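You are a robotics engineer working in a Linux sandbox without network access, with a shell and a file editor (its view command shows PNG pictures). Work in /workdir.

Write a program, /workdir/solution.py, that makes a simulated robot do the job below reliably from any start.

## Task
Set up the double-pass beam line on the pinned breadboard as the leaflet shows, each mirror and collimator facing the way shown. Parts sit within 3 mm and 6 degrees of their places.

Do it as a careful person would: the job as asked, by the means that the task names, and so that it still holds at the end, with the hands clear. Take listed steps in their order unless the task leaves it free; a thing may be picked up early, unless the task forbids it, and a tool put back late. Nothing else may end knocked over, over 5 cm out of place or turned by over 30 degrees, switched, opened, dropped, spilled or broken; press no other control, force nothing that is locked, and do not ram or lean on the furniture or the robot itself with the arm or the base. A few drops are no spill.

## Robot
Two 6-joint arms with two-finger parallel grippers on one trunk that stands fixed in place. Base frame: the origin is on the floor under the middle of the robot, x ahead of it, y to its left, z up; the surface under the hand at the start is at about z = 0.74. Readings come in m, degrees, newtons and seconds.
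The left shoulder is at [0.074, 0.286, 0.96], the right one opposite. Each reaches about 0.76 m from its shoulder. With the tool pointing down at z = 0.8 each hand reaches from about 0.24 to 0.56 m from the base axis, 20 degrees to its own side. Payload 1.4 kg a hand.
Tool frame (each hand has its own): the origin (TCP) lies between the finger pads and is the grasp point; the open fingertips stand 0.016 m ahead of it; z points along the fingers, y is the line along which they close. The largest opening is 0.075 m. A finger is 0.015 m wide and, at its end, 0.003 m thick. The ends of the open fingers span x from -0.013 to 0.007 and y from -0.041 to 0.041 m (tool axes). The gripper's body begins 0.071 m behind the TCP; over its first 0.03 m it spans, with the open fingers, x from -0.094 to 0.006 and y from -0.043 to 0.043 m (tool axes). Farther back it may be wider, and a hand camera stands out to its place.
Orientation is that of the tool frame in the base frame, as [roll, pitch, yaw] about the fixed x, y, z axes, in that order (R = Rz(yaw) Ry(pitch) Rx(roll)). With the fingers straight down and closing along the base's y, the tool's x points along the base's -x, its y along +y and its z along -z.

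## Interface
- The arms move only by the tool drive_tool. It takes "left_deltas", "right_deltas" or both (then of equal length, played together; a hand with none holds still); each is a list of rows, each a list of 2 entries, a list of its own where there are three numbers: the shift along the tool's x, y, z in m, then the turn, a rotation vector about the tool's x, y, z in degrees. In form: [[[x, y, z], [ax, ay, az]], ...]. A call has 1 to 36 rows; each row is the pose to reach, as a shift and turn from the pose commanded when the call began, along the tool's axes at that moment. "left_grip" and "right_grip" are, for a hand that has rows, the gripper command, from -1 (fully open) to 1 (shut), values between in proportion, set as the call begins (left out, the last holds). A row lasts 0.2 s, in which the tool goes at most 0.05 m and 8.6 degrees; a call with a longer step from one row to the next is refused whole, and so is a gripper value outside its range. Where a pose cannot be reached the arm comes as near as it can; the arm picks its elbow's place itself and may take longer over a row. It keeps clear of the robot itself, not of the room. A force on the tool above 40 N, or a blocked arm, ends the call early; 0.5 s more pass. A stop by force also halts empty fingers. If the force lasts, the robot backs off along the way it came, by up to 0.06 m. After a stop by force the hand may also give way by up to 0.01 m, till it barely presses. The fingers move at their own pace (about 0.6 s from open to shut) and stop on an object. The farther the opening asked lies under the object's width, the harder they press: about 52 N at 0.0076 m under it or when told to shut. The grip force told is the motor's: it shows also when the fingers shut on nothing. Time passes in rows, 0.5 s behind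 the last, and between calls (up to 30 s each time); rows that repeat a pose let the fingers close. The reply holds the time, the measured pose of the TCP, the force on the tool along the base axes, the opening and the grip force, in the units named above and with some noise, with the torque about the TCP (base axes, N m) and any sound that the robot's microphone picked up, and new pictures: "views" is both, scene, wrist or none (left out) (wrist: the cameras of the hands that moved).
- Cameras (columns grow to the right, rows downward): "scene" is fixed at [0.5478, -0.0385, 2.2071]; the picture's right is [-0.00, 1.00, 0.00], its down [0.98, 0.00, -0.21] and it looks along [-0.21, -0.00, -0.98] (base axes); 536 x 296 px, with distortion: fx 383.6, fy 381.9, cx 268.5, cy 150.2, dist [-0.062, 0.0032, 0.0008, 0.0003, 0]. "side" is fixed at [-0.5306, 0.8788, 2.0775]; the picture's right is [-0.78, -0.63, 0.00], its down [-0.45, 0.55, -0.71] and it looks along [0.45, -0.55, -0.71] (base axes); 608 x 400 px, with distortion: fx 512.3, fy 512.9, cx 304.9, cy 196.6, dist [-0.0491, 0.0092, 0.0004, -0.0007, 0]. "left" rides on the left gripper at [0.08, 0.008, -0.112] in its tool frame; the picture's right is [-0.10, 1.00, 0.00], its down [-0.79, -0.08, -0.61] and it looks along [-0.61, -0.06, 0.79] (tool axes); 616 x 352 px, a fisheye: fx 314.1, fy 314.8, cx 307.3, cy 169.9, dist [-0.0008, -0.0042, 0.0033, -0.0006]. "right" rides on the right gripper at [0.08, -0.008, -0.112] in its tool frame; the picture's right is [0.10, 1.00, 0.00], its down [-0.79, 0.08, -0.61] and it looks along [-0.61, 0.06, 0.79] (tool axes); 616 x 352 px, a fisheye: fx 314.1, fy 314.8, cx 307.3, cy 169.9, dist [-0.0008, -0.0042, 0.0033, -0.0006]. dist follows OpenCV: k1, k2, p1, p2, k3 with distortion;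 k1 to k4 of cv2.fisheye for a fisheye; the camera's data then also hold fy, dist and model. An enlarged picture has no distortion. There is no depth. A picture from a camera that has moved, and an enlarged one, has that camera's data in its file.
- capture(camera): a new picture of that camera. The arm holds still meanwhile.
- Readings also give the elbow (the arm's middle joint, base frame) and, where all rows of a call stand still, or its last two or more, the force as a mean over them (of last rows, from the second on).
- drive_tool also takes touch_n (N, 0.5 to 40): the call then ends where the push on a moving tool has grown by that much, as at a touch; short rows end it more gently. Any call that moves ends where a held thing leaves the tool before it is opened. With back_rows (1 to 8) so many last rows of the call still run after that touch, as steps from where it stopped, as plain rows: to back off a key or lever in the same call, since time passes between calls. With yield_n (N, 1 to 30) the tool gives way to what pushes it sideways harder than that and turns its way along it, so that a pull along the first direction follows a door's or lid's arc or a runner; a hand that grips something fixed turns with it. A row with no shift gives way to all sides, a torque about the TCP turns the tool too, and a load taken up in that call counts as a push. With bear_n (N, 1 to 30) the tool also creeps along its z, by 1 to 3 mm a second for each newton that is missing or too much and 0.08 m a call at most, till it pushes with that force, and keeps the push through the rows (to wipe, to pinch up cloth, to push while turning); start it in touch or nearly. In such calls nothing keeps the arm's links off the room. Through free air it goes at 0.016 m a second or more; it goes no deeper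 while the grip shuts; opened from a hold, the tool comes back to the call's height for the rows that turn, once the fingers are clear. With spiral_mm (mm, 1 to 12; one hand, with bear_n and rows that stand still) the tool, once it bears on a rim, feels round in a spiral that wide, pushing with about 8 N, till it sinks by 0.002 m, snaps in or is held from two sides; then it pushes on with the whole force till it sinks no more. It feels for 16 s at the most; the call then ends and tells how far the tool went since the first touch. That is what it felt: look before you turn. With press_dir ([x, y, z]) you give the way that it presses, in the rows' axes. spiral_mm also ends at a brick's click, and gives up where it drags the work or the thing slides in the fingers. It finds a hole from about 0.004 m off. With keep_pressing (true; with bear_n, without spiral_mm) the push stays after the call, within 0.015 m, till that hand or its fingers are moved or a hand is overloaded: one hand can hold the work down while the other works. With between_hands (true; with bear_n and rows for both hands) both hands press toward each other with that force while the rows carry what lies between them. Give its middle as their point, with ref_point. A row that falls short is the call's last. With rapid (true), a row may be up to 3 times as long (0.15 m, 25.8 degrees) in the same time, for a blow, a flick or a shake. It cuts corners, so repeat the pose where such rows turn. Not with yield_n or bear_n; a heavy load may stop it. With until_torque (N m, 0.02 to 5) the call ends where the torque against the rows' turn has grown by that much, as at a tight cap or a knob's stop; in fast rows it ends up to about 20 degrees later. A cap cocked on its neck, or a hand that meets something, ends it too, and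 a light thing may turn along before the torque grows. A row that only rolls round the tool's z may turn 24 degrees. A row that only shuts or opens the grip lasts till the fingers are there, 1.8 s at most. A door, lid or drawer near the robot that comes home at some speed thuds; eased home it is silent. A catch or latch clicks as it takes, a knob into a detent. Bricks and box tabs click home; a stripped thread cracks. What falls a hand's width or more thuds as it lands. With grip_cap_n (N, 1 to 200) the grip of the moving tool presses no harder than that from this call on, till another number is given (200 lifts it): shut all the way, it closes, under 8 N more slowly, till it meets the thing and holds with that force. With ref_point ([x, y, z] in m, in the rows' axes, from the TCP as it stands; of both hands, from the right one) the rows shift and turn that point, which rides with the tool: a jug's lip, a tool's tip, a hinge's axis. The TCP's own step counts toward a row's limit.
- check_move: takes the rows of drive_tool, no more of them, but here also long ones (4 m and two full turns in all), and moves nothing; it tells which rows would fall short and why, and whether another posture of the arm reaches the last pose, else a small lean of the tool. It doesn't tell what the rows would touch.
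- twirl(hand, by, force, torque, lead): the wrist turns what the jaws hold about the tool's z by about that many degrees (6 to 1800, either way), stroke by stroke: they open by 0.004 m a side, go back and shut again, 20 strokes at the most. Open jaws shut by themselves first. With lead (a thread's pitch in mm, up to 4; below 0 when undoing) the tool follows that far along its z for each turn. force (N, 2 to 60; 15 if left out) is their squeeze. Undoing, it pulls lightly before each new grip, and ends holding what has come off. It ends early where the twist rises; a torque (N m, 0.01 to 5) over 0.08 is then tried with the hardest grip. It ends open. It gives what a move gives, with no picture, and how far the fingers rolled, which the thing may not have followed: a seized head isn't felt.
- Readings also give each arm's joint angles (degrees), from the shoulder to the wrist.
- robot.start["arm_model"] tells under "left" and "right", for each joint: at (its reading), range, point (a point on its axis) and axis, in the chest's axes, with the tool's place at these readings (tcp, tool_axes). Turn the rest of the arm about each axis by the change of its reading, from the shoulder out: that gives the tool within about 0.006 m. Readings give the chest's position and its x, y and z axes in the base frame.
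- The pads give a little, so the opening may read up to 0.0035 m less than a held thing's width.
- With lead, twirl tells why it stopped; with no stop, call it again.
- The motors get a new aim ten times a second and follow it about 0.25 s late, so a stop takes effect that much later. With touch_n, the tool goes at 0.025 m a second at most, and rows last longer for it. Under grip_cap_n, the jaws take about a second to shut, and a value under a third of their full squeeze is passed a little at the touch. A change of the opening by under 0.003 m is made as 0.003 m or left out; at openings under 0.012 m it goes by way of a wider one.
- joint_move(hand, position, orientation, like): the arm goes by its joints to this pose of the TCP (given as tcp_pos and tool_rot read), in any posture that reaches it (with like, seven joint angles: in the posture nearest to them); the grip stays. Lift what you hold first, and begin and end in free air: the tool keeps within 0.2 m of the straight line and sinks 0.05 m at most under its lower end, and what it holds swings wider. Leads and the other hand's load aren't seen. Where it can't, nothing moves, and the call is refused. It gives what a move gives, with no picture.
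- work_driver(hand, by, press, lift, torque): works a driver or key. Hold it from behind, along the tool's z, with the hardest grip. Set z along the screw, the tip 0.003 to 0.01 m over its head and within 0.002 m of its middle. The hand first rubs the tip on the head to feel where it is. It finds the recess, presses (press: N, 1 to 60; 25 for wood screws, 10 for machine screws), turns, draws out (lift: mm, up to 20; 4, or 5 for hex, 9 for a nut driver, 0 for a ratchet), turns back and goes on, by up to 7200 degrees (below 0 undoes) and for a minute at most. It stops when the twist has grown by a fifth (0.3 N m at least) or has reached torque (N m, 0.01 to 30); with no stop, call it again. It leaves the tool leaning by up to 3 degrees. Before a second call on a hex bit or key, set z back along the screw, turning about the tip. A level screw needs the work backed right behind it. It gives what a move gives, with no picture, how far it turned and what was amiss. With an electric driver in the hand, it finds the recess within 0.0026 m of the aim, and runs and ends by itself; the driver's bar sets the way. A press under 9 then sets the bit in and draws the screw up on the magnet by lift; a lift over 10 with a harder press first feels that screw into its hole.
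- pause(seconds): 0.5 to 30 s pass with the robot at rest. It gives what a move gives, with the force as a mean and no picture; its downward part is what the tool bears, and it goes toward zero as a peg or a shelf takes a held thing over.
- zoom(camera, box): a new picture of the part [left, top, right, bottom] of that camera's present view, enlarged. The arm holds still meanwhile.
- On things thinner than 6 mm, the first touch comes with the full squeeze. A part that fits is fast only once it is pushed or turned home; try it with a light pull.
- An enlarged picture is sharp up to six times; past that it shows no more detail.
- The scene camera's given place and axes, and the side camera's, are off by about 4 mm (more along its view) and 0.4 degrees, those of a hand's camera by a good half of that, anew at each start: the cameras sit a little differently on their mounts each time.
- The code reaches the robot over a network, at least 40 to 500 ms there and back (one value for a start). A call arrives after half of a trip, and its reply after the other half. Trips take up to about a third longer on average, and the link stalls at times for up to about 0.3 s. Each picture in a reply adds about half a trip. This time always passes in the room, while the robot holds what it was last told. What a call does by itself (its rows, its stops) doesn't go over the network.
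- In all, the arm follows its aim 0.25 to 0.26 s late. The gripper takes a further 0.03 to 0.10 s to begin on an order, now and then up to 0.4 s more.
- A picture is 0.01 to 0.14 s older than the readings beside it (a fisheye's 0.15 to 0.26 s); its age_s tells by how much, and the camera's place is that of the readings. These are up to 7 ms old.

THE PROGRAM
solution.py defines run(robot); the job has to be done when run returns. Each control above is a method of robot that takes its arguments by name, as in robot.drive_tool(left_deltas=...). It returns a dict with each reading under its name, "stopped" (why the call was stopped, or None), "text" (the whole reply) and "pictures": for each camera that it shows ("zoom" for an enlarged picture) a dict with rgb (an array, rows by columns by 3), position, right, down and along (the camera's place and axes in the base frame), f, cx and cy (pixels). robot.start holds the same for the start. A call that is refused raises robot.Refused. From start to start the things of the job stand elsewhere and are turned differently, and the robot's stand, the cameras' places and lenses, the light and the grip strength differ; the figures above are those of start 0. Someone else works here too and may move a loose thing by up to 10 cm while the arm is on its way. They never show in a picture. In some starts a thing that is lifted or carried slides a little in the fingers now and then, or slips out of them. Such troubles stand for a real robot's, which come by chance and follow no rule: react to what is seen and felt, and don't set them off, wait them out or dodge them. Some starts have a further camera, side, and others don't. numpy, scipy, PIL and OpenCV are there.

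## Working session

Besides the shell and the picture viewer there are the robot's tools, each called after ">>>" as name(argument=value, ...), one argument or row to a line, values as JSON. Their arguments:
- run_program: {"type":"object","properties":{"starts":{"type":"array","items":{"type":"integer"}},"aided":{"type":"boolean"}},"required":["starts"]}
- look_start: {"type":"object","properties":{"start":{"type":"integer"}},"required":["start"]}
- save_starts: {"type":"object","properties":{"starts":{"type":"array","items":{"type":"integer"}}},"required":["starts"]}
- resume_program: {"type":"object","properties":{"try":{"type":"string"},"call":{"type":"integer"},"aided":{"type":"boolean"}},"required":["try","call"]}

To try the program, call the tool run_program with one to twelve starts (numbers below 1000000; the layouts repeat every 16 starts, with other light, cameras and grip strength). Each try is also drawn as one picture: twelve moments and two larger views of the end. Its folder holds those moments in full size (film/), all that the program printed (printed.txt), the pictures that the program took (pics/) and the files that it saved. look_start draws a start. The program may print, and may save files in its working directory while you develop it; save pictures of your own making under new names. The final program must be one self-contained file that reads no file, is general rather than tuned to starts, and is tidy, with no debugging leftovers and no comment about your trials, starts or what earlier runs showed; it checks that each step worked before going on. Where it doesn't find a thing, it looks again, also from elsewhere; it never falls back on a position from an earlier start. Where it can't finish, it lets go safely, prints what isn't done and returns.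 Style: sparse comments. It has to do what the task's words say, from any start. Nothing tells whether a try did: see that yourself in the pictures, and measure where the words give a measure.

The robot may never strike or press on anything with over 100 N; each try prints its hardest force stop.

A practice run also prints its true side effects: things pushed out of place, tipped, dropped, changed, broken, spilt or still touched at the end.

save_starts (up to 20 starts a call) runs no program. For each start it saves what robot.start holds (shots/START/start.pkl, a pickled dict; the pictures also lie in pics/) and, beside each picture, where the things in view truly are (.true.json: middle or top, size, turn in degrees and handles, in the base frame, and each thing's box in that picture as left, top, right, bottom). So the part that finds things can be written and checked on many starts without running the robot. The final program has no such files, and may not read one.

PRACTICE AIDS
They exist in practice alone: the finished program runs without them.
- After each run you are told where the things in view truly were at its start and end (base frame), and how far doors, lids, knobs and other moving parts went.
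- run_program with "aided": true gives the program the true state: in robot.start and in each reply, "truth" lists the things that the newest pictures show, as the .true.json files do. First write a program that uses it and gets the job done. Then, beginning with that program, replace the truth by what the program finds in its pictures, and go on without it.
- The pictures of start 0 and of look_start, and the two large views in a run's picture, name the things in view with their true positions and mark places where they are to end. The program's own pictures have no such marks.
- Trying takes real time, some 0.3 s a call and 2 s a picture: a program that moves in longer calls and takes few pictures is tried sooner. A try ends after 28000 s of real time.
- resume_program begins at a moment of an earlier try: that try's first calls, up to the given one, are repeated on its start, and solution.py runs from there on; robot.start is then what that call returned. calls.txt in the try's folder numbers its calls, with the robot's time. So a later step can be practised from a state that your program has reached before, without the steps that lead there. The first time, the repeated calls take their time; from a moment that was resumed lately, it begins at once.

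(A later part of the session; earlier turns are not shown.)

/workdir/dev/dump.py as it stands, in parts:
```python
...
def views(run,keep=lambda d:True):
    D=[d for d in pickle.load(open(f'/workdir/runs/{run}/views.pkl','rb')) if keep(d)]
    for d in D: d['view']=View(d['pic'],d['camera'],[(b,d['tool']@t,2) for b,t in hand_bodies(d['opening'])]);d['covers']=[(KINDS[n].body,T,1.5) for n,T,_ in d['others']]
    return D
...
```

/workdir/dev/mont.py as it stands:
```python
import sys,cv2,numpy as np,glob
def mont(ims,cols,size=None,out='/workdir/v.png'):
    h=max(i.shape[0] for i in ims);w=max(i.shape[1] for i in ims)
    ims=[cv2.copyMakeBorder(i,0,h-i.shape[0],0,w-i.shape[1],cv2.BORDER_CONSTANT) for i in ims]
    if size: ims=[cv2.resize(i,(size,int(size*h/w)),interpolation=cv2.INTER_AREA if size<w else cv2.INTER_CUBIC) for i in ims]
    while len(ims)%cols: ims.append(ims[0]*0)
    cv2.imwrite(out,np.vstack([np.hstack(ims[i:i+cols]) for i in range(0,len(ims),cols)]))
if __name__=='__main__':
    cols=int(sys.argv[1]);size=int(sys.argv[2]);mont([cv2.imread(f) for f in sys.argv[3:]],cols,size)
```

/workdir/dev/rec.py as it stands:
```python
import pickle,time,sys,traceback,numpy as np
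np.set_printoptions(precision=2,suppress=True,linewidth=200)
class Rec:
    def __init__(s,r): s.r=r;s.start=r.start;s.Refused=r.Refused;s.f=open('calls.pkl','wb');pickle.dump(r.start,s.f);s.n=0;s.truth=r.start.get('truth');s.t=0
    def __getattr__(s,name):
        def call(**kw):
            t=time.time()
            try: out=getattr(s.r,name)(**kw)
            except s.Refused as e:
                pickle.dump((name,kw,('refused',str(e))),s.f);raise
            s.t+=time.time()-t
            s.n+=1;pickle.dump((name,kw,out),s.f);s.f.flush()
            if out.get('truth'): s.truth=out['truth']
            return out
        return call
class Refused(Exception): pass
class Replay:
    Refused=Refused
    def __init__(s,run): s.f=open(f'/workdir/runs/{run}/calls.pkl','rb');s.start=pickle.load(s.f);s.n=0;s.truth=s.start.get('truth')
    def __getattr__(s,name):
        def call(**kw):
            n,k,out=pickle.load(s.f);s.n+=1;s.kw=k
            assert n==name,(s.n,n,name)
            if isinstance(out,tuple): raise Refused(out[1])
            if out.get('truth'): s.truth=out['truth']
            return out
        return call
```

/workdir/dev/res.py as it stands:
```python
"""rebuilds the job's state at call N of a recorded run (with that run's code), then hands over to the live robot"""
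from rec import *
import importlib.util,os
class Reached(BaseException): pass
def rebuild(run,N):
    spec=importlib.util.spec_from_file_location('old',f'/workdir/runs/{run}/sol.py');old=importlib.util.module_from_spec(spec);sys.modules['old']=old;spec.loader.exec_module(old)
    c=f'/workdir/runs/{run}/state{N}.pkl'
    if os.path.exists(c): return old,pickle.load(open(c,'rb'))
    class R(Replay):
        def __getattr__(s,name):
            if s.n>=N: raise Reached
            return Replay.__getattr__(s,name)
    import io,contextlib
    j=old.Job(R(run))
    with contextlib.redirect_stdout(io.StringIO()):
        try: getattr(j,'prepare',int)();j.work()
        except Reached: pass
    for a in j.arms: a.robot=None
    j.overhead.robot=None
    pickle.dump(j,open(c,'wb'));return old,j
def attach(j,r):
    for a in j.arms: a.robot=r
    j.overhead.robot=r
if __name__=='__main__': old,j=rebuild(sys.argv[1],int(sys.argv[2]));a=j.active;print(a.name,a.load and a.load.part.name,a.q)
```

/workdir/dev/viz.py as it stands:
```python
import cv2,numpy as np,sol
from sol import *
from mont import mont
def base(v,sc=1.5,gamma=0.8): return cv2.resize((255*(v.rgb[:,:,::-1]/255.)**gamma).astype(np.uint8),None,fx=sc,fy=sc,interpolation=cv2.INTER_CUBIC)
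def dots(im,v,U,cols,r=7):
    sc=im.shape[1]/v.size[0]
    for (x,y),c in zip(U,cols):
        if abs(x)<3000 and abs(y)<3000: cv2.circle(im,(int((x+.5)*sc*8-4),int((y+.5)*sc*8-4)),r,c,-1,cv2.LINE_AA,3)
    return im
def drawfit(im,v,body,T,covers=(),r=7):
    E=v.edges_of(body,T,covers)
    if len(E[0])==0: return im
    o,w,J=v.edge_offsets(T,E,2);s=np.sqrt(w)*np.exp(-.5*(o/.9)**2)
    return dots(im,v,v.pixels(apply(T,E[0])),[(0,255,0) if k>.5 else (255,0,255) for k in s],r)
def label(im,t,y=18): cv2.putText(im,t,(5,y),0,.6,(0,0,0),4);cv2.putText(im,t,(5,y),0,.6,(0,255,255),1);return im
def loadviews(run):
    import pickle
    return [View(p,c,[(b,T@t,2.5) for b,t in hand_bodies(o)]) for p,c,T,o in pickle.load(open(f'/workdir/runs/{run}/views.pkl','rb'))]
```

```bash
cd /workdir && cat src/p7*.py; cat dev/drive.py
```

```text
    def overlook(self, arm, q, point):
        """Joint angles above these from which a point shows well."""
        best = None
        for nod in range(0, 40, 3):
            look = q + (0, 0, 0, nod, 0, 0)
            look = arm.above(look, self.bench.hover(arm.tool(look)))
            if nod and (arm.room(look) < 6 or self.bench.gap(arm, look[None], hand_points(60))[0] < 5):
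                break
            best, seen = look, apply(inv(arm.tool(look) @ arm.eye), point)
            if -seen[1] < 0.3 * seen[2]:
                break
        return best

    def sight(self, view, part, slack, with_slot=None):
        """The best sighting of a part near its known pose, whichever way it faces."""
        def attempt(T, *sigmas):
            return Sighting(view, part.name, T, level_doubt(T, slack, slack, *sigmas, 2 * slack), slack, covers, with_slot)

        covers = [c for c in self.bench.covers(part) if not with_slot or norm((c[1] - part.T)[:2, 3]) > 10]
        ways = [part] if part.kind.twofold else [part, Part(part.name, part.T @ turn('z', 180))]
        return max((likelier(attempt(way.settled, 0.6, 0.2, 0.2), attempt(way.T, 3, 2, 2)) for way in ways),
                   key=lambda sighting: sighting.score + sighting.facing)

    def locate(self, view, part):
        """Tells how far a loose part is from where it was thought, None if it is hidden. If gone, it is struck off."""
        bench, best = self.bench, self.sight(view, part, 4, part.with_slot)
        if best.score < 0.6:
            if best.hidden:
                return None
            names = {other.name for other in bench.parts if other.station is None} | set(bench.missing())
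            stances = {name: bench.stances(name, part.middle, name == part.name and part.rest) for name in sorted(names)}
            for found in recognise(view, part.middle, stances, bench.covers(part))[:1]:
                best = likelier(best, found)
        if best.score < 0.43 or best.name != part.name:
            bench.strike_off(part)
            bench.add(Part(best.name, best.T, best.score), 0.55)
            raise Trouble(f'the {part.name} is not where it was seen')
        change = untwist(inv(part.T) @ best.T)
        part.T, part.score = best.T, max(best.score, part.score)
        bench.note_slot(part)
        return max(norm(change[:3]), norm(change[3:]))

    def approach(self, carry):
        """Poises the open fingers just over the part and tells how far; None if the carry no longer suits it."""
        arm, part, bench = carry.arm, carry.part, self.bench
        spare = bench.spare(arm, part, part.T, carry.grasp, carry.width, carry.skew)
        self.travel(arm, self.overlook(arm, arm.solve(carry.target)[0], part.middle), carry.width + spare)
        arm.jump(arm.command)
        for look in range(4):
            change = self.locate(arm.look(280, part.middle), part) or 0
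            if change > 12 or bench.spare(arm, part, part.T, carry.grasp, carry.width, carry.skew, 1.5) < spare:
                return None
            top = max(apply(part.T, part.kind.body.corners)[:, 2].max() + 5, 48)
            over = top - apply(carry.target, hand_points(round(arm.opening)))[:, 2].min()
            if look and change < 3.5:
                return over
            if look:
                arm.rise(bench.hover(arm.tool()))
            arm.lower(arm.above(arm.solve(carry.target)[0], over), bench.hover(carry.target) - over)

    def pick(self, carry):
        """Takes the part up; False if the carry has to be planned anew."""
        arm, part = carry.arm, carry.part
        if (over := self.approach(carry)) is None:
            self.lift(arm)
            return False
        opening, spot = arm.opening, carry.target[:3, 3]
        there = arm.home_in((0, 0, 0), spot + (0, 0, over), (0.5, 0.4, 0.4))
        if there:
            arm.reach((0, 0, 0), spot)
        if not there or not arm.home_in((0, 0, 0), spot, (0.2, 0.3, 0.3)):
            raise Trouble(f'the fingers did not get round the {part.name}')
        arm.grip(0)
        if not arm.holds(carry.width):
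            arm.grip(opening)
            raise Trouble(f'the {part.name} was not gripped squarely')
        arm.load = Load(part, inv(arm.tool()) @ turned(part.T, carry.skew), carry.grasp, carry.width)
        self.lift(arm)
        return True

    def lift(self, arm):
        arm.rise(self.bench.hover(arm.tool(), arm.load.points if arm.load else NOTHING))

    def sight_load(self, arm):
        """Sees how the load sits in the fingers, and returns the view."""
        load, part, tool = arm.load, arm.load.part, arm.tool()
        if not arm.holds(load.width):
            raise Trouble(f'the {part.name} has slipped')
        # A frame shows only its edge between the fingers, and its tilt cannot be told from that.
        thin = part.name in HOLDER_OF
        view, covers = arm.look(280, apply(tool @ load.hold, (0, 0, 10)), 0 if thin else 1.5), self.bench.covers(part)
        doubt = level_doubt(load.anchor, 0.7, 0.7, 0.7, 0.5, 0.25, 0.4)
        best = firm = Sighting(view, part.name, tool @ load.anchor, doubt, 3, covers)
        moved = norm(apply(inv(tool @ load.anchor), firm.T[:3, 3])) > 2.2
        if not thin and (moved or firm.score < load.score - 0.1):
            doubt = level_doubt(load.hold, 5, 1.5, 5, 1.5, 8, 1.5)
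            for x, z, angle in sorted(product((0, -6, 6), (0, -5, 5, 10), (0, -12, 12, -25, 25)), key=norm):
                start = tool @ shift(x, 0, z) @ turn('y', angle) @ load.hold
                best = likelier(best, Sighting(view, part.name, start, doubt, 3, covers), 0.05)
                if best.score > load.score - 0.04:
                    break
        if best.score > 0.45:
            load.hold, load.score = inv(tool) @ best.T, max(best.score, 0.6)
            if moved or best is not firm:
                load.anchor = load.hold
        part.T = tool @ load.hold
        return view

    def sight_goal(self, arm, goal):
        """Looks at the load and the board; tells by what the arm's pose has to be corrected."""
        part, view = arm.load.part, self.sight_load(arm)
        self.sight_board(arm, view)
        correction = view.camera @ inv(arm.tool() @ arm.eye)
        for holder, slot in self.bench.slots():
            if norm(slot[:3, 3] - goal[:3, 3]) < 5:
                doubt = level_doubt(holder.T, 0.6, 0.6, 0.1, 0.1, 0.1, 1)
                sighting = Sighting(view, holder.name, holder.T, doubt, 1.5, self.bench.covers(holder))
                if sighting.score > 0.45:
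                    correction = holder.T @ inv(sighting.T) @ correction
        part.T = correction @ arm.tool() @ arm.load.hold
        return correction

    def spare(self, arm, goal):
        load = arm.load
        return self.bench.spare(arm, load.part, goal, inv(load.hold), load.width, 0, 2.5)

    def seat(self, arm, goal):
        """Lines the load up just over the pins or the slot, and lets it down until it is home."""
        load, bench = arm.load, self.bench
        entry = POST_HEIGHT if load.part.name in HOLDER_OF else PIN_HEIGHT
        # The camera judges least well along its view, so further tries vary the aim that way.
        along = unit((goal @ inv(load.hold))[:3, 0] * (1, 1, 0))
        variations, error, correction = [0, 0, 1.2, -1.2, 2.2, -2.2], 0.5 * along, np.eye(4)
        for attempt in range(9):
            wanted = shift(*(error + variations[0] * along + (0, 0, entry))) @ goal
            q = arm.swung(arm.solve(inv(correction) @ wanted @ inv(load.hold))[0], 6, load.foot)
            arm.lower(q, bench.hover(arm.tool(q), load.points), load.foot)
            for look in range(4):
                correction = self.sight_goal(arm, goal)
                aim = inv(correction) @ wanted
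                there = arm.steer(arm.q, load.foot, aim[:3, 3])
                askew = untwist(inv(aim) @ arm.tool(there) @ load.hold)[3:]
                if max(norm(askew[:2]) / 2.5, abs(askew[2]) / 1.5) > 1 + attempt / 6:
                    break
                if look and (abs(there - arm.q)[3:5] < 0.2 + 0.03 * look).all():
                    if self.press(arm, goal, aim[:3, 3], entry):
                        return
                    variations.append(variations.pop(0))
                    # Resting on top, the load shows by its height how far off it is seen along the view.
                    excess = load.part.T[2, 3] - goal[2, 3] - entry
                    if abs(excess) < 2:
                        ray = unit((arm.tool() @ arm.eye)[:3, 3] - apply(arm.tool(), load.foot))
                        error = 0.3 * along + ray * np.clip(0.8 * excess / max(ray[2], 0.2), -2.5, 2.5)
                    break
                arm.home_in(load.foot, aim[:3, 3], (0.35, 0.12, 0.14), 6)
            self.lift(arm)
            if not self.spare(arm, goal):
                break
        raise Trouble(f'the {load.part.name} did not go home')

    def press(self, arm, goal, mouth, entry):
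        """Swings the load into the mouth by the shoulder alone, then shakes it home."""
        def depth():
            return mouth[2] - apply(arm.tool(), foot)[2]

        foot = arm.load.foot
        arm.glide(np.linspace(arm.q, arm.swung(arm.q, depth() - 7, foot), 13)[1:])
        for _ in range(3):
            if (before := depth()) > entry - 1:
                break
            arm.shake(foot, mouth - (0, 0, entry if before > 6 else before), 6)
            if depth() < max(before + 2, 4):
                break
        arm.send([arm.eased()] * 2)
        self.sight_goal(arm, goal)
        off = untwist(inv(goal) @ arm.load.part.T)
        return norm(off[:2]) < (5 if off[2] < 2 else 3) and off[2] < entry / 2 and norm(off[3:]) < 6

    def put(self, arm, goal):
        """Carries the load over and sets it down."""
        load, bench = arm.load, self.bench
        T = goal @ inv(load.hold)
        self.travel(arm, arm.above(arm.solve(T)[0], bench.hover(T, load.points)))
        self.sight_load(arm)
        if not self.spare(arm, goal):
            raise Trouble(f'the {load.part.name} has shifted too much in the fingers')
        if on_board(goal[:3, 3]):
            self.seat(arm, goal)
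        else:
            self.set_down(arm, goal)
        self.let_go(arm, goal)

    def set_down(self, arm, goal):
        T = shift(z=-3) @ goal @ inv(arm.load.hold)
        arm.lower(arm.solve(T)[0], self.bench.hover(T, arm.load.points), arm.load.foot)

    def let_go(self, arm, goal):
        arm.grip(arm.load.width + np.clip(self.spare(arm, goal), 8, 12))
        arm.load.part.T, arm.load = goal, None
        self.lift(arm)

    def put_aside(self, arm):
        """Sets the load down on a free spot, upright if the hand can do that."""
        load, bench = arm.load, self.bench
        upright, crowding = bench.free_spots(load.part)
        for rest in load.part.kind.rests:
            spots = upright @ rest
            costs = crowding + bench.strain(arm, spots @ inv(load.hold)) + norm(spots[:, :3, 3] - arm.tool()[:3, 3]) / 600
            for k in np.argsort(costs)[:150]:
                if np.isfinite(costs[k]) and self.spare(arm, spots[k]):
                    return self.put(arm, spots[k])
        self.travel(arm, arm.above(arm.solve(load.source @ inv(load.hold))[0], CRUISE))
        self.set_down(arm, load.source)
        self.let_go(arm, load.source)

    def recover(self, arm):
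        """Gets the hand up and empty."""
        if arm.load and not arm.holds(arm.load.width):
            self.bench.parts.remove(arm.load.part)
            arm.load = None
        self.lift(arm)
        if arm.stopped:
            arm.jump(arm.q)
        if arm.load:
            self.put_aside(arm)

    def attempt(self, step, *arguments):
        """Takes a step and tells whether it went through; if not, the hand is brought back to a safe state."""
        for tries in range(5):
            try:
                self.recover(self.active) if tries else step(*arguments)
                return not tries
            except Trouble as trouble:
                print(trouble)
        raise Trouble(f'the {self.active.name} arm cannot get clear')

    def sight_seat(self, view, part, station):
        """A sighting of a part near its station and, if it sits there, its pose by the plan."""
        sighting = self.sight(view, part, 2)
        goal = min(self.bench.goals(station), key=lambda goal: norm(untwist(inv(goal) @ sighting.T)[3:]))
        if norm(untwist(inv(goal) @ sighting.T)[3:]) < 20:
            seated = Sighting(view, part.name, goal, spread(0.4, 0.4, 0.3, 0.3, 0.3, 0.5), 1.5, self.bench.covers(part))
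            sighting = sighting if is_home(sighting.T, goal) else likelier(seated, sighting, 0.1)
        return sighting, goal if is_home(sighting.T, goal) else None

    def judge(self, view, part, station):
        """Notes whether a part sits at its station; False if the view does not show it well."""
        sighting, home = self.sight_seat(view, part, station)
        if sighting.score > 0.45:
            part.T, part.station, part.score = (sighting.T, None, sighting.score) if home is None else (home, station, 1.0)
        return sighting.score > 0.45

    def confirm(self, part, station, view=None):
        """Checks that a part sits at its station, from further sides if need be."""
        shown = False
        for yaw in (None, 0, -40, 40):
            if yaw is not None or not view:
                view = self.look_at(part.middle, 210, 280, yaw or 0)
            if view:
                self.sight_board(self.active, view)
                shown |= self.judge(view, part, station)
            if shown and (part.station is not None or yaw is not None):
                return
        self.bench.parts.remove(part)

    def perform(self, carry):
        arm, part = carry.arm, carry.part
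        if self.pick(carry):
            self.put(arm, carry.goal)
            if carry.station is not None:
                self.travel(arm, self.overlook(arm, arm.above(arm.q, -30), part.middle))
                self.confirm(part, carry.station, arm.look(280, part.middle))

    def inspect(self):
        """Checks once more all parts that have been set."""
        bench = self.bench
        unchecked = [part for station in range(len(STATIONS)) if (part := bench.seated(station))]
        while unchecked:
            first = unchecked.pop(0)
            view = self.look_at(first.middle, 230, 280)
            self.confirm(first, first.station, view)
            for part in [part for part in unchecked if view and view.shows(apply(part.T, part.kind.body.corners)).all()]:
                sighting, home = self.sight_seat(view, part, part.station)
                if sighting.score > 0.55 and home is not None:
                    unchecked.remove(part)

    def prepare(self):
        self.find_board()
        for arm in self.arms:
            self.calibrate(arm)
        self.find_leaflet()

    def work(self):
        bench = self.bench
        for _ in range(4):
            self.attempt(self.survey)
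            for _ in range(45):
                if not (carry := bench.next_carry()):
                    break
                carry.part.carries += 1
                if not self.attempt(self.perform, carry):
                    carry.part.failures.append((carry.arm, carry.grasp))
                if carry.part not in bench.parts:
                    self.attempt(self.survey, carry.part.middle)
            if self.attempt(self.inspect) and not bench.undone():
                return
            self.verify_all(np.inf)

    def finish(self):
        """Lets go, takes the hands away and tells what is not done."""
        arm = self.active
        if arm and arm.load:
            with suppress(Trouble):
                lowest = min(apply(arm.tool(), arm.load.points), key=lambda point: point[2])
                arm.rise((0 if on_board(lowest) else TABLE) - lowest[2])
            with suppress(Trouble):
                self.let_go(arm, arm.tool() @ arm.load.hold)
        with suppress(Trouble):
            self.park()
        for name, T in self.bench.undone():
            print(f'not done: the {name} at x {T[0, 3]:.0f}, y {T[1, 3]:.0f} mm on the breadboard')


def run(robot):
    job = Job(robot)
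    try:
        job.prepare()
        job.work()
    except Trouble as trouble:
        print(trouble)
    job.finish()
"""development wrapper: logs the job's steps, draws its sightings"""
from rec import *
import sol,os
from sol import *
from viz import *
def hook(cls,name,after):
    f=getattr(cls,name)
    def g(*a,**k):
        try: out=f(*a,**k)
        except Trouble as e: say(f'!! {name}: {e}');raise
        after(out,*a,**k);return out
    setattr(cls,name,g)
S={}
def say(*a): print(f"[{S['r'].n} {time.time()-S['t']:.0f}s]",*a,file=S['log'],flush=True)
def setup(r,logname='log.txt'):
    S.update(r=r,t=time.time(),log=open(logname,'w'))
    from t6 import desc
    hook(Bench,'next_carry',lambda c,b: say('\n== CARRY',desc(c) if c else None))
    hook(Job,'survey',lambda o,j,*a: say('survey missing',j.bench.missing(),[(p.name[:6],*p.T[:2,3].round().astype(int).tolist(),round(heading(p.T)),round(float(p.score),2)) for p in j.bench.parts if p.station is None]))
    hook(Job,'identify',lambda o,j,v,p,n,c: c and say(' identify',p[:2].round(),n,o and (o.name,o.T[:3,3].round(),o.rest,round(float(o.score),2))))
    hook(Job,'verify',lambda o,j,p: say(' VERIFY',p.name,p in j.bench.parts))
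    hook(Job,'find_leaflet',lambda o,j: say('leaflet',untwist(j.bench.leaflet[1])))
    hook(Job,'calibrate',lambda o,j,a: say('cal',a.name,a.cal[:6],a.cal[18:24],np.abs(a.board_errors(a.cal,a.sightings)).mean(0)))
    f=Job.sight
    def sight(j,view,part,slack,*a):
        o=f(j,view,part,slack,*a);say(f' sight {part.name} {o.score:.2f}',untwist(inv(part.T)@o.T),'z',o.T[2,3].round(1));return o
    Job.sight=sight
    hook(Arm,'reach',lambda o,a,p,g: say(' reach mm',apply(a.tool(),p)-g,'give %.3f'%a.ways[0,2]))
    h=Arm.home_in
    def hi(a,p,g,t,height=0):
        n=S['r'].n;o=h(a,p,g,t,height);say(' home_in',o,S['r'].n-n,'nudges',(a.swung(a.steer(a.q,p,g),height,p)-a.q)[STEERED]);return o
    Arm.home_in=hi
    hook(Arm,'grip',lambda o,a,w: say(f' grip {w:.0f} -> {a.opening:.1f}'))
    g=Job.sight_load
    def sl(j,arm):
        L=arm.load;an=L.anchor;h=L.hold;v=g(j,arm)
        def d(h): return np.r_[h[:3,3]-an[:3,3],untwist(h@inv(an))[3:]].round(1).tolist()
        say(f' load {L.score:.2f}',d(L.hold),'SLID' if L.anchor is not an else '','UNSEEN' if L.hold is h else '');return v
    Job.sight_load=sl
    hook(Job,'sight_board',lambda o,j,a,v: len(a.sightings)>12 and say(' board',(f'{o.score:.2f} n{o.count}',untwist(o.T).round(2).tolist(),np.sqrt(o.cov.diagonal()).round(2).tolist()) if o else None))
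    hook(Job,'sight_goal',lambda o,j,a,goal: say(' off goal',untwist(inv(goal)@a.load.part.T),'corr',None if o is None else apply(o,goal[:3,3])-goal[:3,3]))
    hook(Arm,'shake',lambda o,a,p,g,f: say(' shake',apply(a.tool(),p)-g))
    hook(Job,'press',lambda o,*a: say(' PRESS',o))
    hook(Job,'judge',lambda o,j,v,p,k: say(' JUDGE',p.name,k,p.station,o))
    hook(Job,'inspect',lambda o,j: say('INSPECTED undone',[n for n,_ in j.bench.undone()]))
    for n in('perform','recover','work'): hook(Job,n,lambda *a:None)
def run(robot):
    r=Rec(robot);setup(r);open('sol.py','w').write(open(sol.__file__).read())
    try: sol.run(r)
    except Exception: say(traceback.format_exc());print('CRASH',traceback.format_exc()[-300:])
    say('end; robot time',round(r.t))

def resume(robot,run,N,survey=False):
    """goes on from between two carries of an earlier run, with the present code"""
    import subprocess
    c=f'/workdir/runs/{run}/state{N}.pkl'
    if not os.path.exists(c): subprocess.run(['python3','/workdir/dev/res.py',run,str(N)],cwd='/workdir/dev')
    sys.modules['old']=sol;j=pickle.load(open(c,'rb'));r=Rec(robot);setup(r);open('sol.py','w').write(open(sol.__file__).read());open('from.txt','w').write(c)
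    for a in j.arms: a.robot=r;a.blocked=False
    j.overhead.robot=r
    for p in j.bench.parts: p.kind=KINDS[p.name]
    f=j.survey
    def once(*a): j.survey=f
    if not survey: j.survey=once
    try:
        try: j.work()
        except Trouble as e: print(e)
        j.finish()
    except Exception: say(traceback.format_exc());print('CRASH',traceback.format_exc()[-300:])
    say('end; robot time',round(r.t))
```

```bash
cd /workdir && ls runs | tail -30; cat dev/dump.py dev/show.py dev/presses.py; ls runs/025* | head -40
```

```text
017_start3
018_start12
018_start3
019_start12
019_start3
020_start35
020_start37
020_start40
020_start44
021_start37
022_start37
023_start44
024_start48
024_start50
024_start53
024_start54
024_start56
024_start57
025_start64
025_start65
025_start66
025_start67
025_start68
025_start69
025_start70
025_start71
025_start72
025_start73
025_start74
025_start75
"""replays a run and stores every close sighting: (call, what, name, picture, camera, tool, opening, T, others)"""
from drive import *
def dump(run,N=1e9):
    class R(Replay):
        def __getattr__(s,k):
            assert s.n<N;return Replay.__getattr__(s,k)
    r=R(run);D=[];j=Job(r)
    def keep(what,view,part,T):
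        a=j.active;D.append(dict(n=r.n,what=what,name=part.name,pic=dict(rgb=view.rgb,f=view.f,cx=view.middle[0],cy=view.middle[1]),view=view,tool0=view.camera@inv(a.eye),cam0=view.camera.copy(),opening=a.opening,T=T,others=[(p.name,p.T,p.station) for p in j.bench.parts if p is not part]))
    f=Job.sight
    def sight(j,view,part,slack,*a):
        o=f(j,view,part,slack,*a);keep('seated' if slack<3 else 'loose',view,part,o.T);return o
    Job.sight=sight
    g=Job.sight_load
    def sl(j,arm): view=g(j,arm);keep('held',view,arm.load.part,arm.load.part.T);return view
    Job.sight_load=sl
    G=[];gr=Arm.grip
    def grip(a,w): gr(a,w);G.append(dict(n=r.n,w=w,tool=a.tool(),eye=a.eye,cal=a.cal.copy(),lead=a.lead.copy(),arm=a.name,q=a.q))
    Arm.grip=grip
    try: j.prepare();j.work()
    except Exception as e: print(r.n,repr(e)[:200])
    for d in D:
        v=d.pop('view');M=v.camera@inv(d.pop('cam0'));d.update(camera=v.camera,tool=M@d.pop('tool0'),T=M@d['T'],board=not np.allclose(M,np.eye(4)) or d['what']=='seated')
    pickle.dump(G,open(f'/workdir/runs/{run}/grips.pkl','wb'));pickle.dump(D,open(f'/workdir/runs/{run}/views.pkl','wb'));print(len(D))
def views(run,keep=lambda d:True):
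    D=[d for d in pickle.load(open(f'/workdir/runs/{run}/views.pkl','rb')) if keep(d)]
    for d in D: d['view']=View(d['pic'],d['camera'],[(b,d['tool']@t,2) for b,t in hand_bodies(d['opening'])]);d['covers']=[(KINDS[n].body,T,1.5) for n,T,_ in d['others']]
    return D
def crop(d,T=None,sc=3,w=200,draw=True):
    v=d['view'];T=d['T'] if T is None else T;b=KINDS[d['name']].body;im=base(v,sc,0.75)
    if draw: drawfit(im,v,b,T,d['covers'],9)
    c=(v.pixels(apply(T,b.corners)).min(0)+v.pixels(apply(T,b.corners)).max(0))/2*sc;h=int(w*sc/2)
    return cv2.getRectSubPix(im,(2*h,2*h),tuple(c.round()+.5))
if __name__=='__main__': dump(sys.argv[1],*map(int,sys.argv[2:]))
"""show.py run:call ... : whole views with the sighting drawn"""
from dump import *
from mont import mont
ims=[];C={}
for a in sys.argv[1:]:
    run,n=a.split(':');D=C.setdefault(run,None) or views(run,lambda d:f"{run}:{d['n']}" in sys.argv);C[run]=D;d=next(d for d in D if d['n']==int(n));v=d['view']
    im=base(v,1,.75);drawfit(im,v,KINDS[d['name']].body,d['T'],d['covers'],9);im=np.ascontiguousarray(im[::-1,::-1]);cv2.putText(im,a[4:]+' '+d['name'],(5,20),0,.7,(0,255,255),2);ims.append(im)
mont(ims,3,460)
import sys,re
for run in sys.argv[1:]:
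    L=open(f'../runs/{run}/log.txt').read().split('\n');offs=[];loads=[];head='';out=[]
    for l in L:
        if 'CARRY' in l: head=l[9:60];offs=[];shown=False
        elif ' load ' in l: loads.append(l.split('load')[1])
        elif ' board ' in l: b='B' if 'None' not in l else '-'
        elif 'off goal' in l: offs.append((b,[float(x) for x in re.search(r'goal \[(.*?)\]',l)[1].split()]))
        elif 'PRESS' in l and ('fram' not in head or 'frames' in sys.argv[0]):
            if not shown: print(run[-3:],head);shown=True
            f=lambda o:o[0]+' '+' '.join(f'{x:5.1f}' for x in o[1])
            print('  ',l[:5],l.split()[-1][0],f(offs[-2]),'->',f(offs[-1]),'S' if 'SLID' in loads[-1] else '')
runs/025_start64:
calls.pkl
calls.txt
film
film.png
log.txt
pics
printed.txt
sol.py
solution.py

runs/025_start65:
calls.pkl
calls.txt
film
film.png
log.txt
pics
printed.txt
sol.py
solution.py

runs/025_start66:
calls.pkl
calls.txt
film
film.png
log.txt
pics
printed.txt
sol.py
solution.py

runs/025_start67:
calls.pkl
calls.txt
film
film.png
log.txt
pics
```

```bash
cd /workdir && for r in 72 75; do echo == $r; awk '/CARRY/{p=($0~/frame/)} p' runs/025_start$r/log.txt | grep -v "home_in\|reach mm\| board " | cut -c1-150 | awk '/CARRY/{g=($0~/green/)} g' | head -70; done
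```

```text
== 72
== 75
```

```bash
cd /workdir && grep -n "CARRY\|!!" runs/025_start72/log.txt | cut -c1-170;  grep -n "CARRY\|!!" runs/025_start75/log.txt | cut -c1-170 | tail -14
```

```text
6:== CARRY output c>None r c3.1 tilt55/55 w30 room21/39
18:== CARRY isolator>1 l c0.4 tilt20/20 w28 room83/37
45:== CARRY holder>2 l c0.5 tilt20/20 w14 room52/30
72:== CARRY iris>7 r c0.6 tilt25/25 w7 room67/26
99:== CARRY modulato>4 l c0.8 tilt30/30 w24 room58/28
126:== CARRY holder>5 l c1.0 tilt35/35 w14 room98/28
153:== CARRY splitter>3 l c1.3 tilt25/25 w24 room39/22
179:== CARRY holder>6 l c1.9 tilt40/40 w14 room38/18
206:== CARRY input co>None l c1.1 tilt10/10 w14 room75/34
218:== CARRY input co>0 l c0.5 tilt15/15 w14 room46/31
244:== CARRY end mirr>None l c3.7 tilt10/10 w28 room52/71
256:== CARRY end mirr>8 r c2.4 tilt25/25 w10 room30/23
283:== CARRY shutter>11 r c0.4 tilt15/15 w14 room63/39
310:== CARRY output c>12 r c0.5 tilt10/10 w14 room85/63
337:== CARRY holder>10 l c0.9 tilt30/30 w34 room21/52
364:== CARRY folding >9 r c2.2 tilt30/30 w10 room27/36
412:== CARRY red fram>None r c1.7 tilt25/25 w6 room81/37
436:== CARRY blue fra>14 r c1.2 tilt35/35 w6 room98/19
464:== CARRY yellow f>15 r c0.9 tilt30/30 w6 room91/22
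491:== CARRY green fr>16 r c0.5 tilt25/25 w6 room98/37
633:[746 1448s] !! perform: the green frame did not go home
638:== CARRY red fram>13 l c0.5 tilt25/25 w6 room64/40
666:== CARRY green fr>16 l c0.4 tilt15/15 w6 room86/27
694:== CARRY None
226:== CARRY end mirr>None l c2.8 tilt10/10 w28 room87/33
238:== CARRY end mirr>8 r c1.3 tilt35/35 w28 room62/25
265:== CARRY shutter>11 l c0.4 tilt10/10 w14 room60/30
353:== CARRY holder>10 l c0.4 tilt10/10 w14 room83/48
380:== CARRY output c>12 r c0.5 tilt10/10 w14 room42/60
407:== CARRY folding >9 l c0.6 tilt9/10 w28 room70/65
434:== CARRY red fram>None r c1.4 tilt25/25 w6 room96/29
463:== CARRY blue fra>14 r c1.2 tilt40/40 w6 room89/35
491:== CARRY yellow f>15 r c0.7 tilt30/30 w6 room84/25
519:== CARRY green fr>16 r c0.5 tilt25/25 w6 room87/29
685:[762 1461s] !! perform: the green frame did not go home
690:== CARRY red fram>13 l c0.4 tilt15/15 w6 room67/44
717:== CARRY green fr>16 l c0.4 tilt10/10 w6 room84/54
745:== CARRY None
```

```bash
cd /workdir && sed -n 491,560p runs/025_start72/log.txt | grep -v "reach mm" | cut -c1-150; echo; sed -n 519,575p runs/025_start75/log.txt | grep -v "reach mm" | cut -c1-150
```

```text
== CARRY green fr>16 r c0.5 tilt25/25 w6 room98/37
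[650 1218s]  sight green frame 0.81 [ 1.94 -0.37  0.07 -0.13 -0.45 -0.07] z -6.0
[653 1221s]  sight green frame 0.83 [-0.3   0.05  0.11 -0.01  0.05 -0.02] z -5.9
[653 1221s]  home_in True 0 nudges [-0.01  0.03 -0.26]
[654 1222s]  home_in True 0 nudges [ 0.  -0.  -0.1]
[655 1223s]  grip 0 -> 4.9
[658 1231s]  load 0.89 [-0.1, -0.7, -0.5, -0.2, 0.0, 0.0]  
[661 1237s]  load 0.85 [-0.1, -0.8, -0.4, 0.1, 0.0, -0.1]  
[661 1237s]  board ('0.63 n1836', [0.49, 0.01, -1.53, -0.16, -0.11, -0.1], [0.06, 0.02, 0.06, 0.03, 0.05, 0.02])
[661 1237s]  off goal [-2.49  1.21 49.22  1.26  0.82 -0.14] corr [-0.39 -0.17  1.49]
[662 1240s]  home_in False 1 nudges [ 1.86 -0.57  0.21]
[663 1241s]  load 0.86 [-0.0, -0.8, -0.6, 0.2, 0.0, -0.1]  
[663 1242s]  board ('0.63 n1820', [-0.15, 0.56, -2.16, -0.09, 0.02, -0.01], [0.06, 0.02, 0.06, 0.03, 0.05, 0.02])
[663 1242s]  off goal [-3.04  2.56 49.45  1.71  0.64 -0.22] corr [ 0.21 -0.64  2.06]
[663 1242s]  home_in False 0 nudges [ 1.94 -0.62  0.04]
[664 1243s]  load 0.85 [-0.0, -0.8, -0.6, 0.2, 0.0, -0.1]  
[664 1243s]  board ('0.63 n1817', [-0.2, 0.5, -2.17, -0.1, 0.02, -0.02], [0.06, 0.02, 0.06, 0.03, 0.05, 0.02])
[664 1243s]  off goal [-3.09  2.63 49.41  1.72  0.62 -0.24] corr [ 0.26 -0.6   2.06]
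[664 1243s]  home_in False 0 nudges [ 1.93 -0.59  0.04]
[665 1245s]  load 0.83 [-0.1, -0.8, -0.4, 0.1, 0.0, -0.1]  
[665 1245s]  board ('0.62 n1816', [-0.23, 0.45, -2.18, -0.1, 0.03, -0.02], [0.06, 0.02, 0.06, 0.03, 0.05, 0.02])
[665 1245s]  off goal [-3.17  2.82 49.28  1.75  0.73 -0.2 ] corr [ 0.29 -0.56  2.07]
[665 1245s]  home_in False 0 nudges [ 1.91 -0.54  0.03]
[669 1254s]  load 0.82 [-0.2, -0.7, -0.4, 0.1, 0.0, -0.1]  
[669 1254s]  board ('0.63 n1821', [0.23, 0.06, -2.17, -0.12, -0.01, -0.09], [0.06, 0.02, 0.06, 0.03, 0.05, 0.02])
[669 1254s]  off goal [-3.34  2.1  49.24  1.52  1.05  0.09] corr [-0.15 -0.21  2.07]
[672 1265s]  home_in True 3 nudges [-0.22 -0.07 -0.01]
[673 1266s]  load 0.60 [0.1, -0.7, -0.1, -0.2, -0.0, -0.0]  
[673 1267s]  board ('0.57 n1805', [0.49, -0.29, -0.82, -0.08, -0.05, -0.06], [0.06, 0.02, 0.05, 0.03, 0.05, 0.03])
[673 1267s]  off goal [-1.09 -0.21 28.33  0.3   0.23  0.27] corr [-0.46  0.23  0.83]
[675 1278s]  shake [ 0.23  5.67 -2.6 ]
[677 1281s]  load 0.67 [0.1, -0.8, -0.1, -0.1, -0.0, -0.1]  
[677 1281s]  board ('0.76 n176', [-0.39, -0.57, -0.2, -0.04, 0.09, -0.04], [0.63, 0.31, 0.6, 0.15, 0.26, 0.13])
[677 1281s]  off goal [-5.45  2.12 24.63  0.44  0.35  0.25] corr [0.36 0.24 0.  ]
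[677 1281s]  PRESS False
[681 1290s]  load 0.87 [-0.5, -0.8, -0.7, 0.2, 0.0, -0.1]  
[681 1290s]  board ('0.62 n1792', [0.13, 0.12, -1.7, -0.05, 0.04, 0.02], [0.08, 0.02, 0.06, 0.03, 0.05, 0.02])
[681 1290s]  off goal [-3.39  5.4  49.07  1.9   0.7  -0.04] corr [-0.11 -0.09  1.61]
[685 1301s]  home_in False 4 nudges [ 1.82  0.26 -0.26]
[686 1302s]  load 0.86 [0.4, -0.9, -0.2, 0.4, -0.0, -0.2]  
[686 1302s]  board ('0.62 n1779', [0.07, 0.11, -2.47, -0.08, 0.06, -0.05], [0.06, 0.02, 0.06, 0.03, 0.05, 0.02])
[686 1302s]  off goal [-4.58  7.29 48.32  1.96  0.58  0.17] corr [-0.04 -0.14  2.35]
[688 1313s]  shake [ 6.19  4.57 -1.  ]
[690 1315s]  load 0.84 [-0.1, -0.8, -0.3, 0.3, -0.0, -0.2]  
[690 1315s]  board ('0.62 n1776', [0.73, -0.32, -1.36, -0.09, -0.06, -0.13], [0.06, 0.02, 0.06, 0.03, 0.05, 0.02])
[690 1315s]  off goal [-4.71  8.34 48.64  1.89  0.57  0.26] corr [-0.65  0.19  1.32]
[690 1315s]  PRESS False
[694 1323s]  load 0.90 [-0.5, -0.8, -0.7, 0.1, 0.1, -0.1]  
[694 1324s]  board ('0.62 n1785', [0.24, -0.22, -2.31, -0.19, -0.01, -0.08], [0.06, 0.02, 0.06, 0.03, 0.05, 0.02])
[694 1324s]  off goal [-6.48  3.82 49.12  1.34  2.31  0.32] corr [-0.19  0.01  2.2 ]
[694 1324s]  home_in False 0 nudges [ 1.97 -0.07  0.61]
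[695 1325s]  load 0.90 [-0.5, -0.8, -0.7, 0.2, 0.1, -0.1]  
[695 1325s]  board ('0.62 n1783', [0.15, -0.23, -2.33, -0.19, 0.01, -0.08], [0.06, 0.02, 0.06, 0.03, 0.05, 0.02])
[695 1325s]  off goal [-6.49  3.89 49.14  1.36  2.27  0.29] corr [-0.09  0.04  2.21]
[695 1325s]  home_in False 0 nudges [ 1.97 -0.05  0.59]
[696 1327s]  load 0.92 [-0.5, -0.8, -0.7, 0.2, 0.1, -0.1]  
[696 1327s]  board ('0.62 n1782', [0.09, -0.23, -2.37, -0.19, 0.01, -0.08], [0.06, 0.02, 0.06, 0.03, 0.05, 0.02])
[696 1327s]  off goal [-6.5   3.94 49.16  1.36  2.24  0.29] corr [-0.02  0.05  2.24]
[696 1327s]  home_in False 0 nudges [ 1.97 -0.04  0.59]
[697 1329s]  load 0.90 [-0.5, -0.8, -0.7, 0.1, 0.1, -0.1]  
[697 1329s]  board ('0.62 n1782', [0.04, -0.23, -2.38, -0.19, 0.02, -0.08], [0.07, 0.02, 0.06, 0.03, 0.05, 0.02])
[697 1329s]  off goal [-6.53  4.01 49.16  1.37  2.28  0.29] corr [0.04 0.06 2.24]
[697 1329s]  home_in False 0 nudges [ 1.97 -0.03  0.58]

== CARRY green fr>16 r c0.5 tilt25/25 w6 room87/29
[652 1210s]  sight green frame 0.85 [ 1.28 -1.17  0.18 -0.01  0.04  0.13] z -5.8
[655 1213s]  sight green frame 0.84 [-0.04  0.25 -0.2   0.02 -0.04 -0.03] z -6.0
[655 1213s]  home_in True 0 nudges [-0.16  0.02 -0.3 ]
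[656 1215s]  home_in True 0 nudges [-0.19 -0.1   0.08]
[657 1216s]  grip 0 -> 4.9
[660 1223s]  load 0.86 [0.6, -0.8, -0.3, -0.1, 0.0, -0.0]  
[663 1229s]  load 0.93 [0.5, -0.9, -0.3, 0.1, 0.0, -0.1]  
[663 1230s]  board ('0.64 n1884', [0.81, -0.31, -0.33, -0.06, -0.09, -0.02], [0.08, 0.02, 0.07, 0.03, 0.05, 0.02])
[663 1230s]  off goal [-6.16  3.13 49.57  1.49  1.62 -0.02] corr [-0.78  0.34  0.33]
[663 1230s]  home_in False 0 nudges [ 1.93 -0.04  0.46]
[664 1231s]  load 0.93 [0.5, -0.9, -0.3, 0.1, 0.0, -0.1]  
[664 1231s]  board ('0.64 n1884', [0.77, -0.32, -0.33, -0.07, -0.09, -0.0], [0.08, 0.02, 0.07, 0.03, 0.05, 0.02])
[664 1231s]  off goal [-6.18  3.16 49.57  1.5   1.64 -0.09] corr [-0.75  0.35  0.33]
[664 1231s]  home_in False 0 nudges [ 1.93 -0.04  0.46]
[665 1233s]  load 0.94 [0.5, -0.9, -0.3, 0.1, 0.0, -0.1]  
[665 1233s]  board ('0.64 n1884', [0.73, -0.32, -0.32, -0.08, -0.09, -0.0], [0.08, 0.02, 0.07, 0.03, 0.05, 0.03])
[665 1233s]  off goal [-6.19  3.22 49.56  1.49  1.67 -0.14] corr [-0.71  0.37  0.31]
[665 1233s]  home_in False 0 nudges [ 1.93 -0.02  0.45]
[666 1235s]  load 0.93 [0.5, -0.9, -0.3, 0.1, 0.0, -0.1]  
[666 1235s]  board ('0.65 n1884', [0.72, -0.32, -0.34, -0.08, -0.09, 0.0], [0.08, 0.02, 0.07, 0.03, 0.05, 0.02])
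[666 1235s]  off goal [-6.21  3.25 49.57  1.49  1.67 -0.12] corr [-0.7   0.38  0.34]
[666 1235s]  home_in False 0 nudges [ 1.93 -0.02  0.45]
[670 1243s]  load 0.92 [0.6, -0.9, -0.3, 0.1, 0.0, -0.1]  
[670 1243s]  board ('0.65 n1900', [1.12, -0.01, 0.04, -0.02, -0.15, -0.01], [0.08, 0.02, 0.07, 0.03, 0.05, 0.02])
[670 1243s]  off goal [-4.3   2.55 49.55  1.4   1.36  0.36] corr [-1.07  0.05  0.01]
[675 1256s]  home_in True 5 nudges [-0.12  0.19 -0.15]
[676 1257s]  load 0.92 [0.6, -0.9, -0.3, 0.1, 0.0, -0.1]  UNSEEN
[676 1257s]  board ('0.59 n1867', [0.83, 0.13, -0.36, -0.03, -0.15, -0.16], [0.06, 0.02, 0.05, 0.03, 0.05, 0.03])
[676 1257s]  off goal [-1.03  1.94 31.62  0.55  0.5   0.46] corr [-0.75 -0.25  0.46]
[680 1268s]  home_in True 4 nudges [-0.05  0.02 -0.01]
[681 1269s]  load 0.60 [0.1, -0.8, 0.2, -0.1, 0.0, -0.0]  
[681 1269s]  board ('0.59 n1866', [0.55, 0.56, 0.08, 0.03, -0.13, -0.06], [0.08, 0.03, 0.06, 0.03, 0.05, 0.03])
[681 1269s]  off goal [-1.1   1.76 30.9   0.31  0.76  0.5 ] corr [-0.51 -0.6   0.03]
[683 1281s]  shake [ 3.2   4.86 -2.15]
[685 1283s]  load 0.74 [0.4, -0.9, -0.2, -0.1, 0.0, -0.1]  
[685 1283s]  board ('0.60 n1827', [0.3, 0.41, 0.86, 0.07, -0.11, 0.03], [0.08, 0.02, 0.06, 0.03, 0.06, 0.03])
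[685 1283s]  off goal [-5.53  2.38 26.92  0.13  1.13  0.61] corr [-0.65 -0.31 -0.79]
[685 1283s]  PRESS False
[689 1292s]  load 0.92 [0.6, -0.9, -0.3, 0.1, 0.0, -0.1]  
[689 1292s]  board ('0.64 n1937', [0.55, 0.71, 0.01, 0.06, -0.09, 0.04], [0.08, 0.02, 0.07, 0.03, 0.05, 0.02])
[689 1292s]  off goal [-1.31 -1.18 49.19  1.24  0.28 -0.07] corr [-0.55 -0.59  0.02]
[690 1295s]  home_in False 1 nudges [ 1.91 -0.89  0.29]
[691 1296s]  load 0.89 [0.6, -0.9, -0.3, 0.1, 0.0, -0.1]  
[691 1296s]  board ('0.65 n1924', [0.27, 1.08, -0.05, 0.08, -0.09, 0.03], [0.08, 0.02, 0.07, 0.03, 0.05, 0.02])
[691 1296s]  off goal [-2.32  0.11 49.35  1.51  0.38 -0.13] corr [-0.27 -0.99  0.09]
[691 1296s]  home_in False 0 nudges [ 1.91 -0.9   0.16]
[692 1298s]  load 0.90 [0.6, -0.9, -0.3, 0.1, 0.0, -0.1]  
[692 1298s]  board ('0.65 n1924', [0.22, 1.07, -0.06, 0.09, -0.07, 0.02], [0.07, 0.02, 0.07, 0.03, 0.05, 0.02])
[692 1298s]  off goal [-2.33  0.14 49.37  1.51  0.37 -0.09] corr [-0.23 -0.98  0.1 ]
[692 1298s]  home_in False 0 nudges [ 1.91 -0.9   0.16]
[693 1300s]  load 0.89 [0.6, -0.9, -0.3, 0.1, 0.0, -0.1]  
```

```bash
cd /workdir && grep -n "CARRY\|!!" runs/025_start71/log.txt | cut -c1-170 | tail -12; for r in 71 72 75; do echo == $r; awk '/CARRY/{g=($0~/red fram>None/)} g' runs/025_start$r/log.txt | grep "off goal\|PRESS\|CARRY" | cut -c1-150 | tail -3; done; awk '/CARRY/{g=($0~/green/)} g' runs/025_start71/log.txt | grep "off goal\|PRESS\|CARRY" | cut -c1-120 | head -30; cd dev; export OMP_NUM_THREADS=1; python3 -c "
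from dump import *
for r in ('025_start71','025_start72','025_start75'):
    D=pickle.load(open(f'/workdir/runs/{r}/views.pkl','rb'))
    d=[d for d in D if d['name']=='green frame' and d['what']=='held'][2]
    print(r,d['n'],[(n,T[:3,3].round().tolist(),s) for n,T,s in d['others'] if 'frame' in n])
"
```

```text
252:== CARRY shutter>11 r c0.5 tilt10/10 w30 room39/76
279:== CARRY output c>12 r c0.5 tilt10/10 w30 room64/56
323:== CARRY folding >9 r c0.6 tilt10/10 w28 room33/33
350:== CARRY holder>10 l c0.8 tilt25/25 w34 room68/23
377:== CARRY red fram>13 r c0.4 tilt15/15 w6 room84/38
404:== CARRY yellow f>15 r c0.4 tilt11/10 w6 room87/67
431:== CARRY green fr>16 r c0.4 tilt10/10 w6 room86/79
566:[670 1410s] !! perform: the green frame did not go home
716:[800 1746s] !! recover: the green frame did not go home
734:== CARRY green fr>16 r c0.5 tilt25/25 w6 room77/77
761:== CARRY blue fra>14 r c0.4 tilt10/10 w6 room75/63
789:== CARRY None
== 71
== 72
[583 1094s]  off goal [-2.17  1.67 35.14  0.95  0.55  0.14] corr [-0.24 -0.38  1.03]
[587 1105s]  off goal [ 0.17 -1.12  0.65 -0.92 -1.35  0.02] corr [ 0.05 -1.23  0.76]
[587 1105s]  PRESS True
== 75
[581 1081s]  off goal [-2.17  0.56 32.36  0.38  0.82  0.21] corr [-0.61  0.    0.37]
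[586 1097s]  off goal [ 0.27 -1.74  1.33 -1.2  -0.91  0.19] corr [-0.38 -0.73 -0.9 ]
[586 1097s]  PRESS True
== CARRY green fr>16 r c0.4 tilt10/10 w6 room86/79
[562 1131s]  off goal [-2.02  2.81 34.32  1.39  0.3  -0.03] corr [-0.2  -0.06  0.66]
[563 1133s]  off goal [-1.94  2.86 34.28  1.39  0.28 -0.02] corr [-0.17 -0.1   0.68]
[567 1144s]  off goal [-1.77  3.33 34.38  0.69 -0.05  0.14] corr [-0.84 -0.08  0.29]
[567 1144s]  PRESS False
[571 1153s]  off goal [-1.79  1.92 34.33  0.79  1.12  0.07] corr [-0.62  0.2   0.45]
[574 1159s]  off goal [-1.71  3.6  34.32  1.11  1.06  0.03] corr [-0.25 -0.59  0.38]
[578 1171s]  off goal [ 0.13  3.4  21.95 -0.    0.04 -0.  ] corr [-0.52  0.32  0.11]
[578 1171s]  PRESS False
[582 1181s]  off goal [-1.05 -0.43 31.88  0.43  0.04  0.34] corr [-0.13  0.11  0.61]
[586 1189s]  off goal [-1.3   0.5  31.85  0.78  0.07  0.95] corr [-0.5  -0.3   0.44]
[590 1202s]  off goal [-1.37  0.58 31.61  0.25 -0.13  0.95] corr [-0.72 -0.64  0.36]
[590 1202s]  PRESS False
[594 1211s]  off goal [-0.71  2.87 29.84  0.4   0.48 -0.64] corr [ 0.03 -0.26  0.79]
[595 1213s]  off goal [-0.72  2.95 29.9   0.41  0.49 -0.64] corr [ 0.11 -0.25  0.85]
[599 1226s]  off goal [-0.47  3.3  22.1  -0.31  0.02 -0.02] corr [-0.63 -0.02  0.53]
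[599 1226s]  PRESS False
[603 1235s]  off goal [-1.81  0.05 32.23  0.95  0.59  0.58] corr [-0.57 -0.31  0.7 ]
[604 1237s]  off goal [-1.98  0.18 32.23  0.95  0.84  0.56] corr [-0.57 -0.26  0.71]
[608 1251s]  off goal [-1.68  1.25 31.4   0.37  0.38  0.58] corr [-0.34  0.44  0.3 ]
[608 1251s]  PRESS False
[612 1260s]  off goal [-0.34  3.77 29.83  0.14 -0.07 -0.27] corr [-0.67 -0.36  0.49]
[614 1266s]  off goal [-0.43  3.66 29.85  0.07  0.02 -0.28] corr [-0.52 -0.6   0.5 ]
[618 1279s]  off goal [-0.4   3.26 22.31 -0.47 -0.4  -0.02] corr [-0.79 -0.06  0.25]
[618 1279s]  PRESS False
[622 1287s]  off goal [-2.83  5.23 34.57  1.58  0.12  0.21] corr [ 0.42 -0.27  0.79]
[625 1294s]  off goal [-2.43  3.18 34.2   1.09  0.57  0.23] corr [ 0.3  -0.    0.63]
[629 1306s]  off goal [-2.59  3.23 34.29  0.71  0.32  0.4 ] corr [-0.59  0.28  0.42]
[629 1306s]  PRESS False
[633 1315s]  off goal [-0.16  1.97 31.65  0.98 -0.17 -0.25] corr [0.61 0.16 0.82]
025_start71 563 [('red frame', [43.0, 84.0, 8.0], 13), ('yellow frame', [43.0, -84.0, 8.0], 15), ('blue frame', [31.0, -265.0, -6.0], None)]
025_start72 663 [('blue frame', [43.0, -42.0, 8.0], 14), ('yellow frame', [43.0, -84.0, 8.0], 15), ('red frame', [-43.0, -21.0, 8.0], None)]
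025_start75 664 [('blue frame', [43.0, -42.0, 8.0], 14), ('yellow frame', [43.0, -84.0, 8.0], 15), ('red frame', [-43.0, -21.0, 8.0], None)]
```

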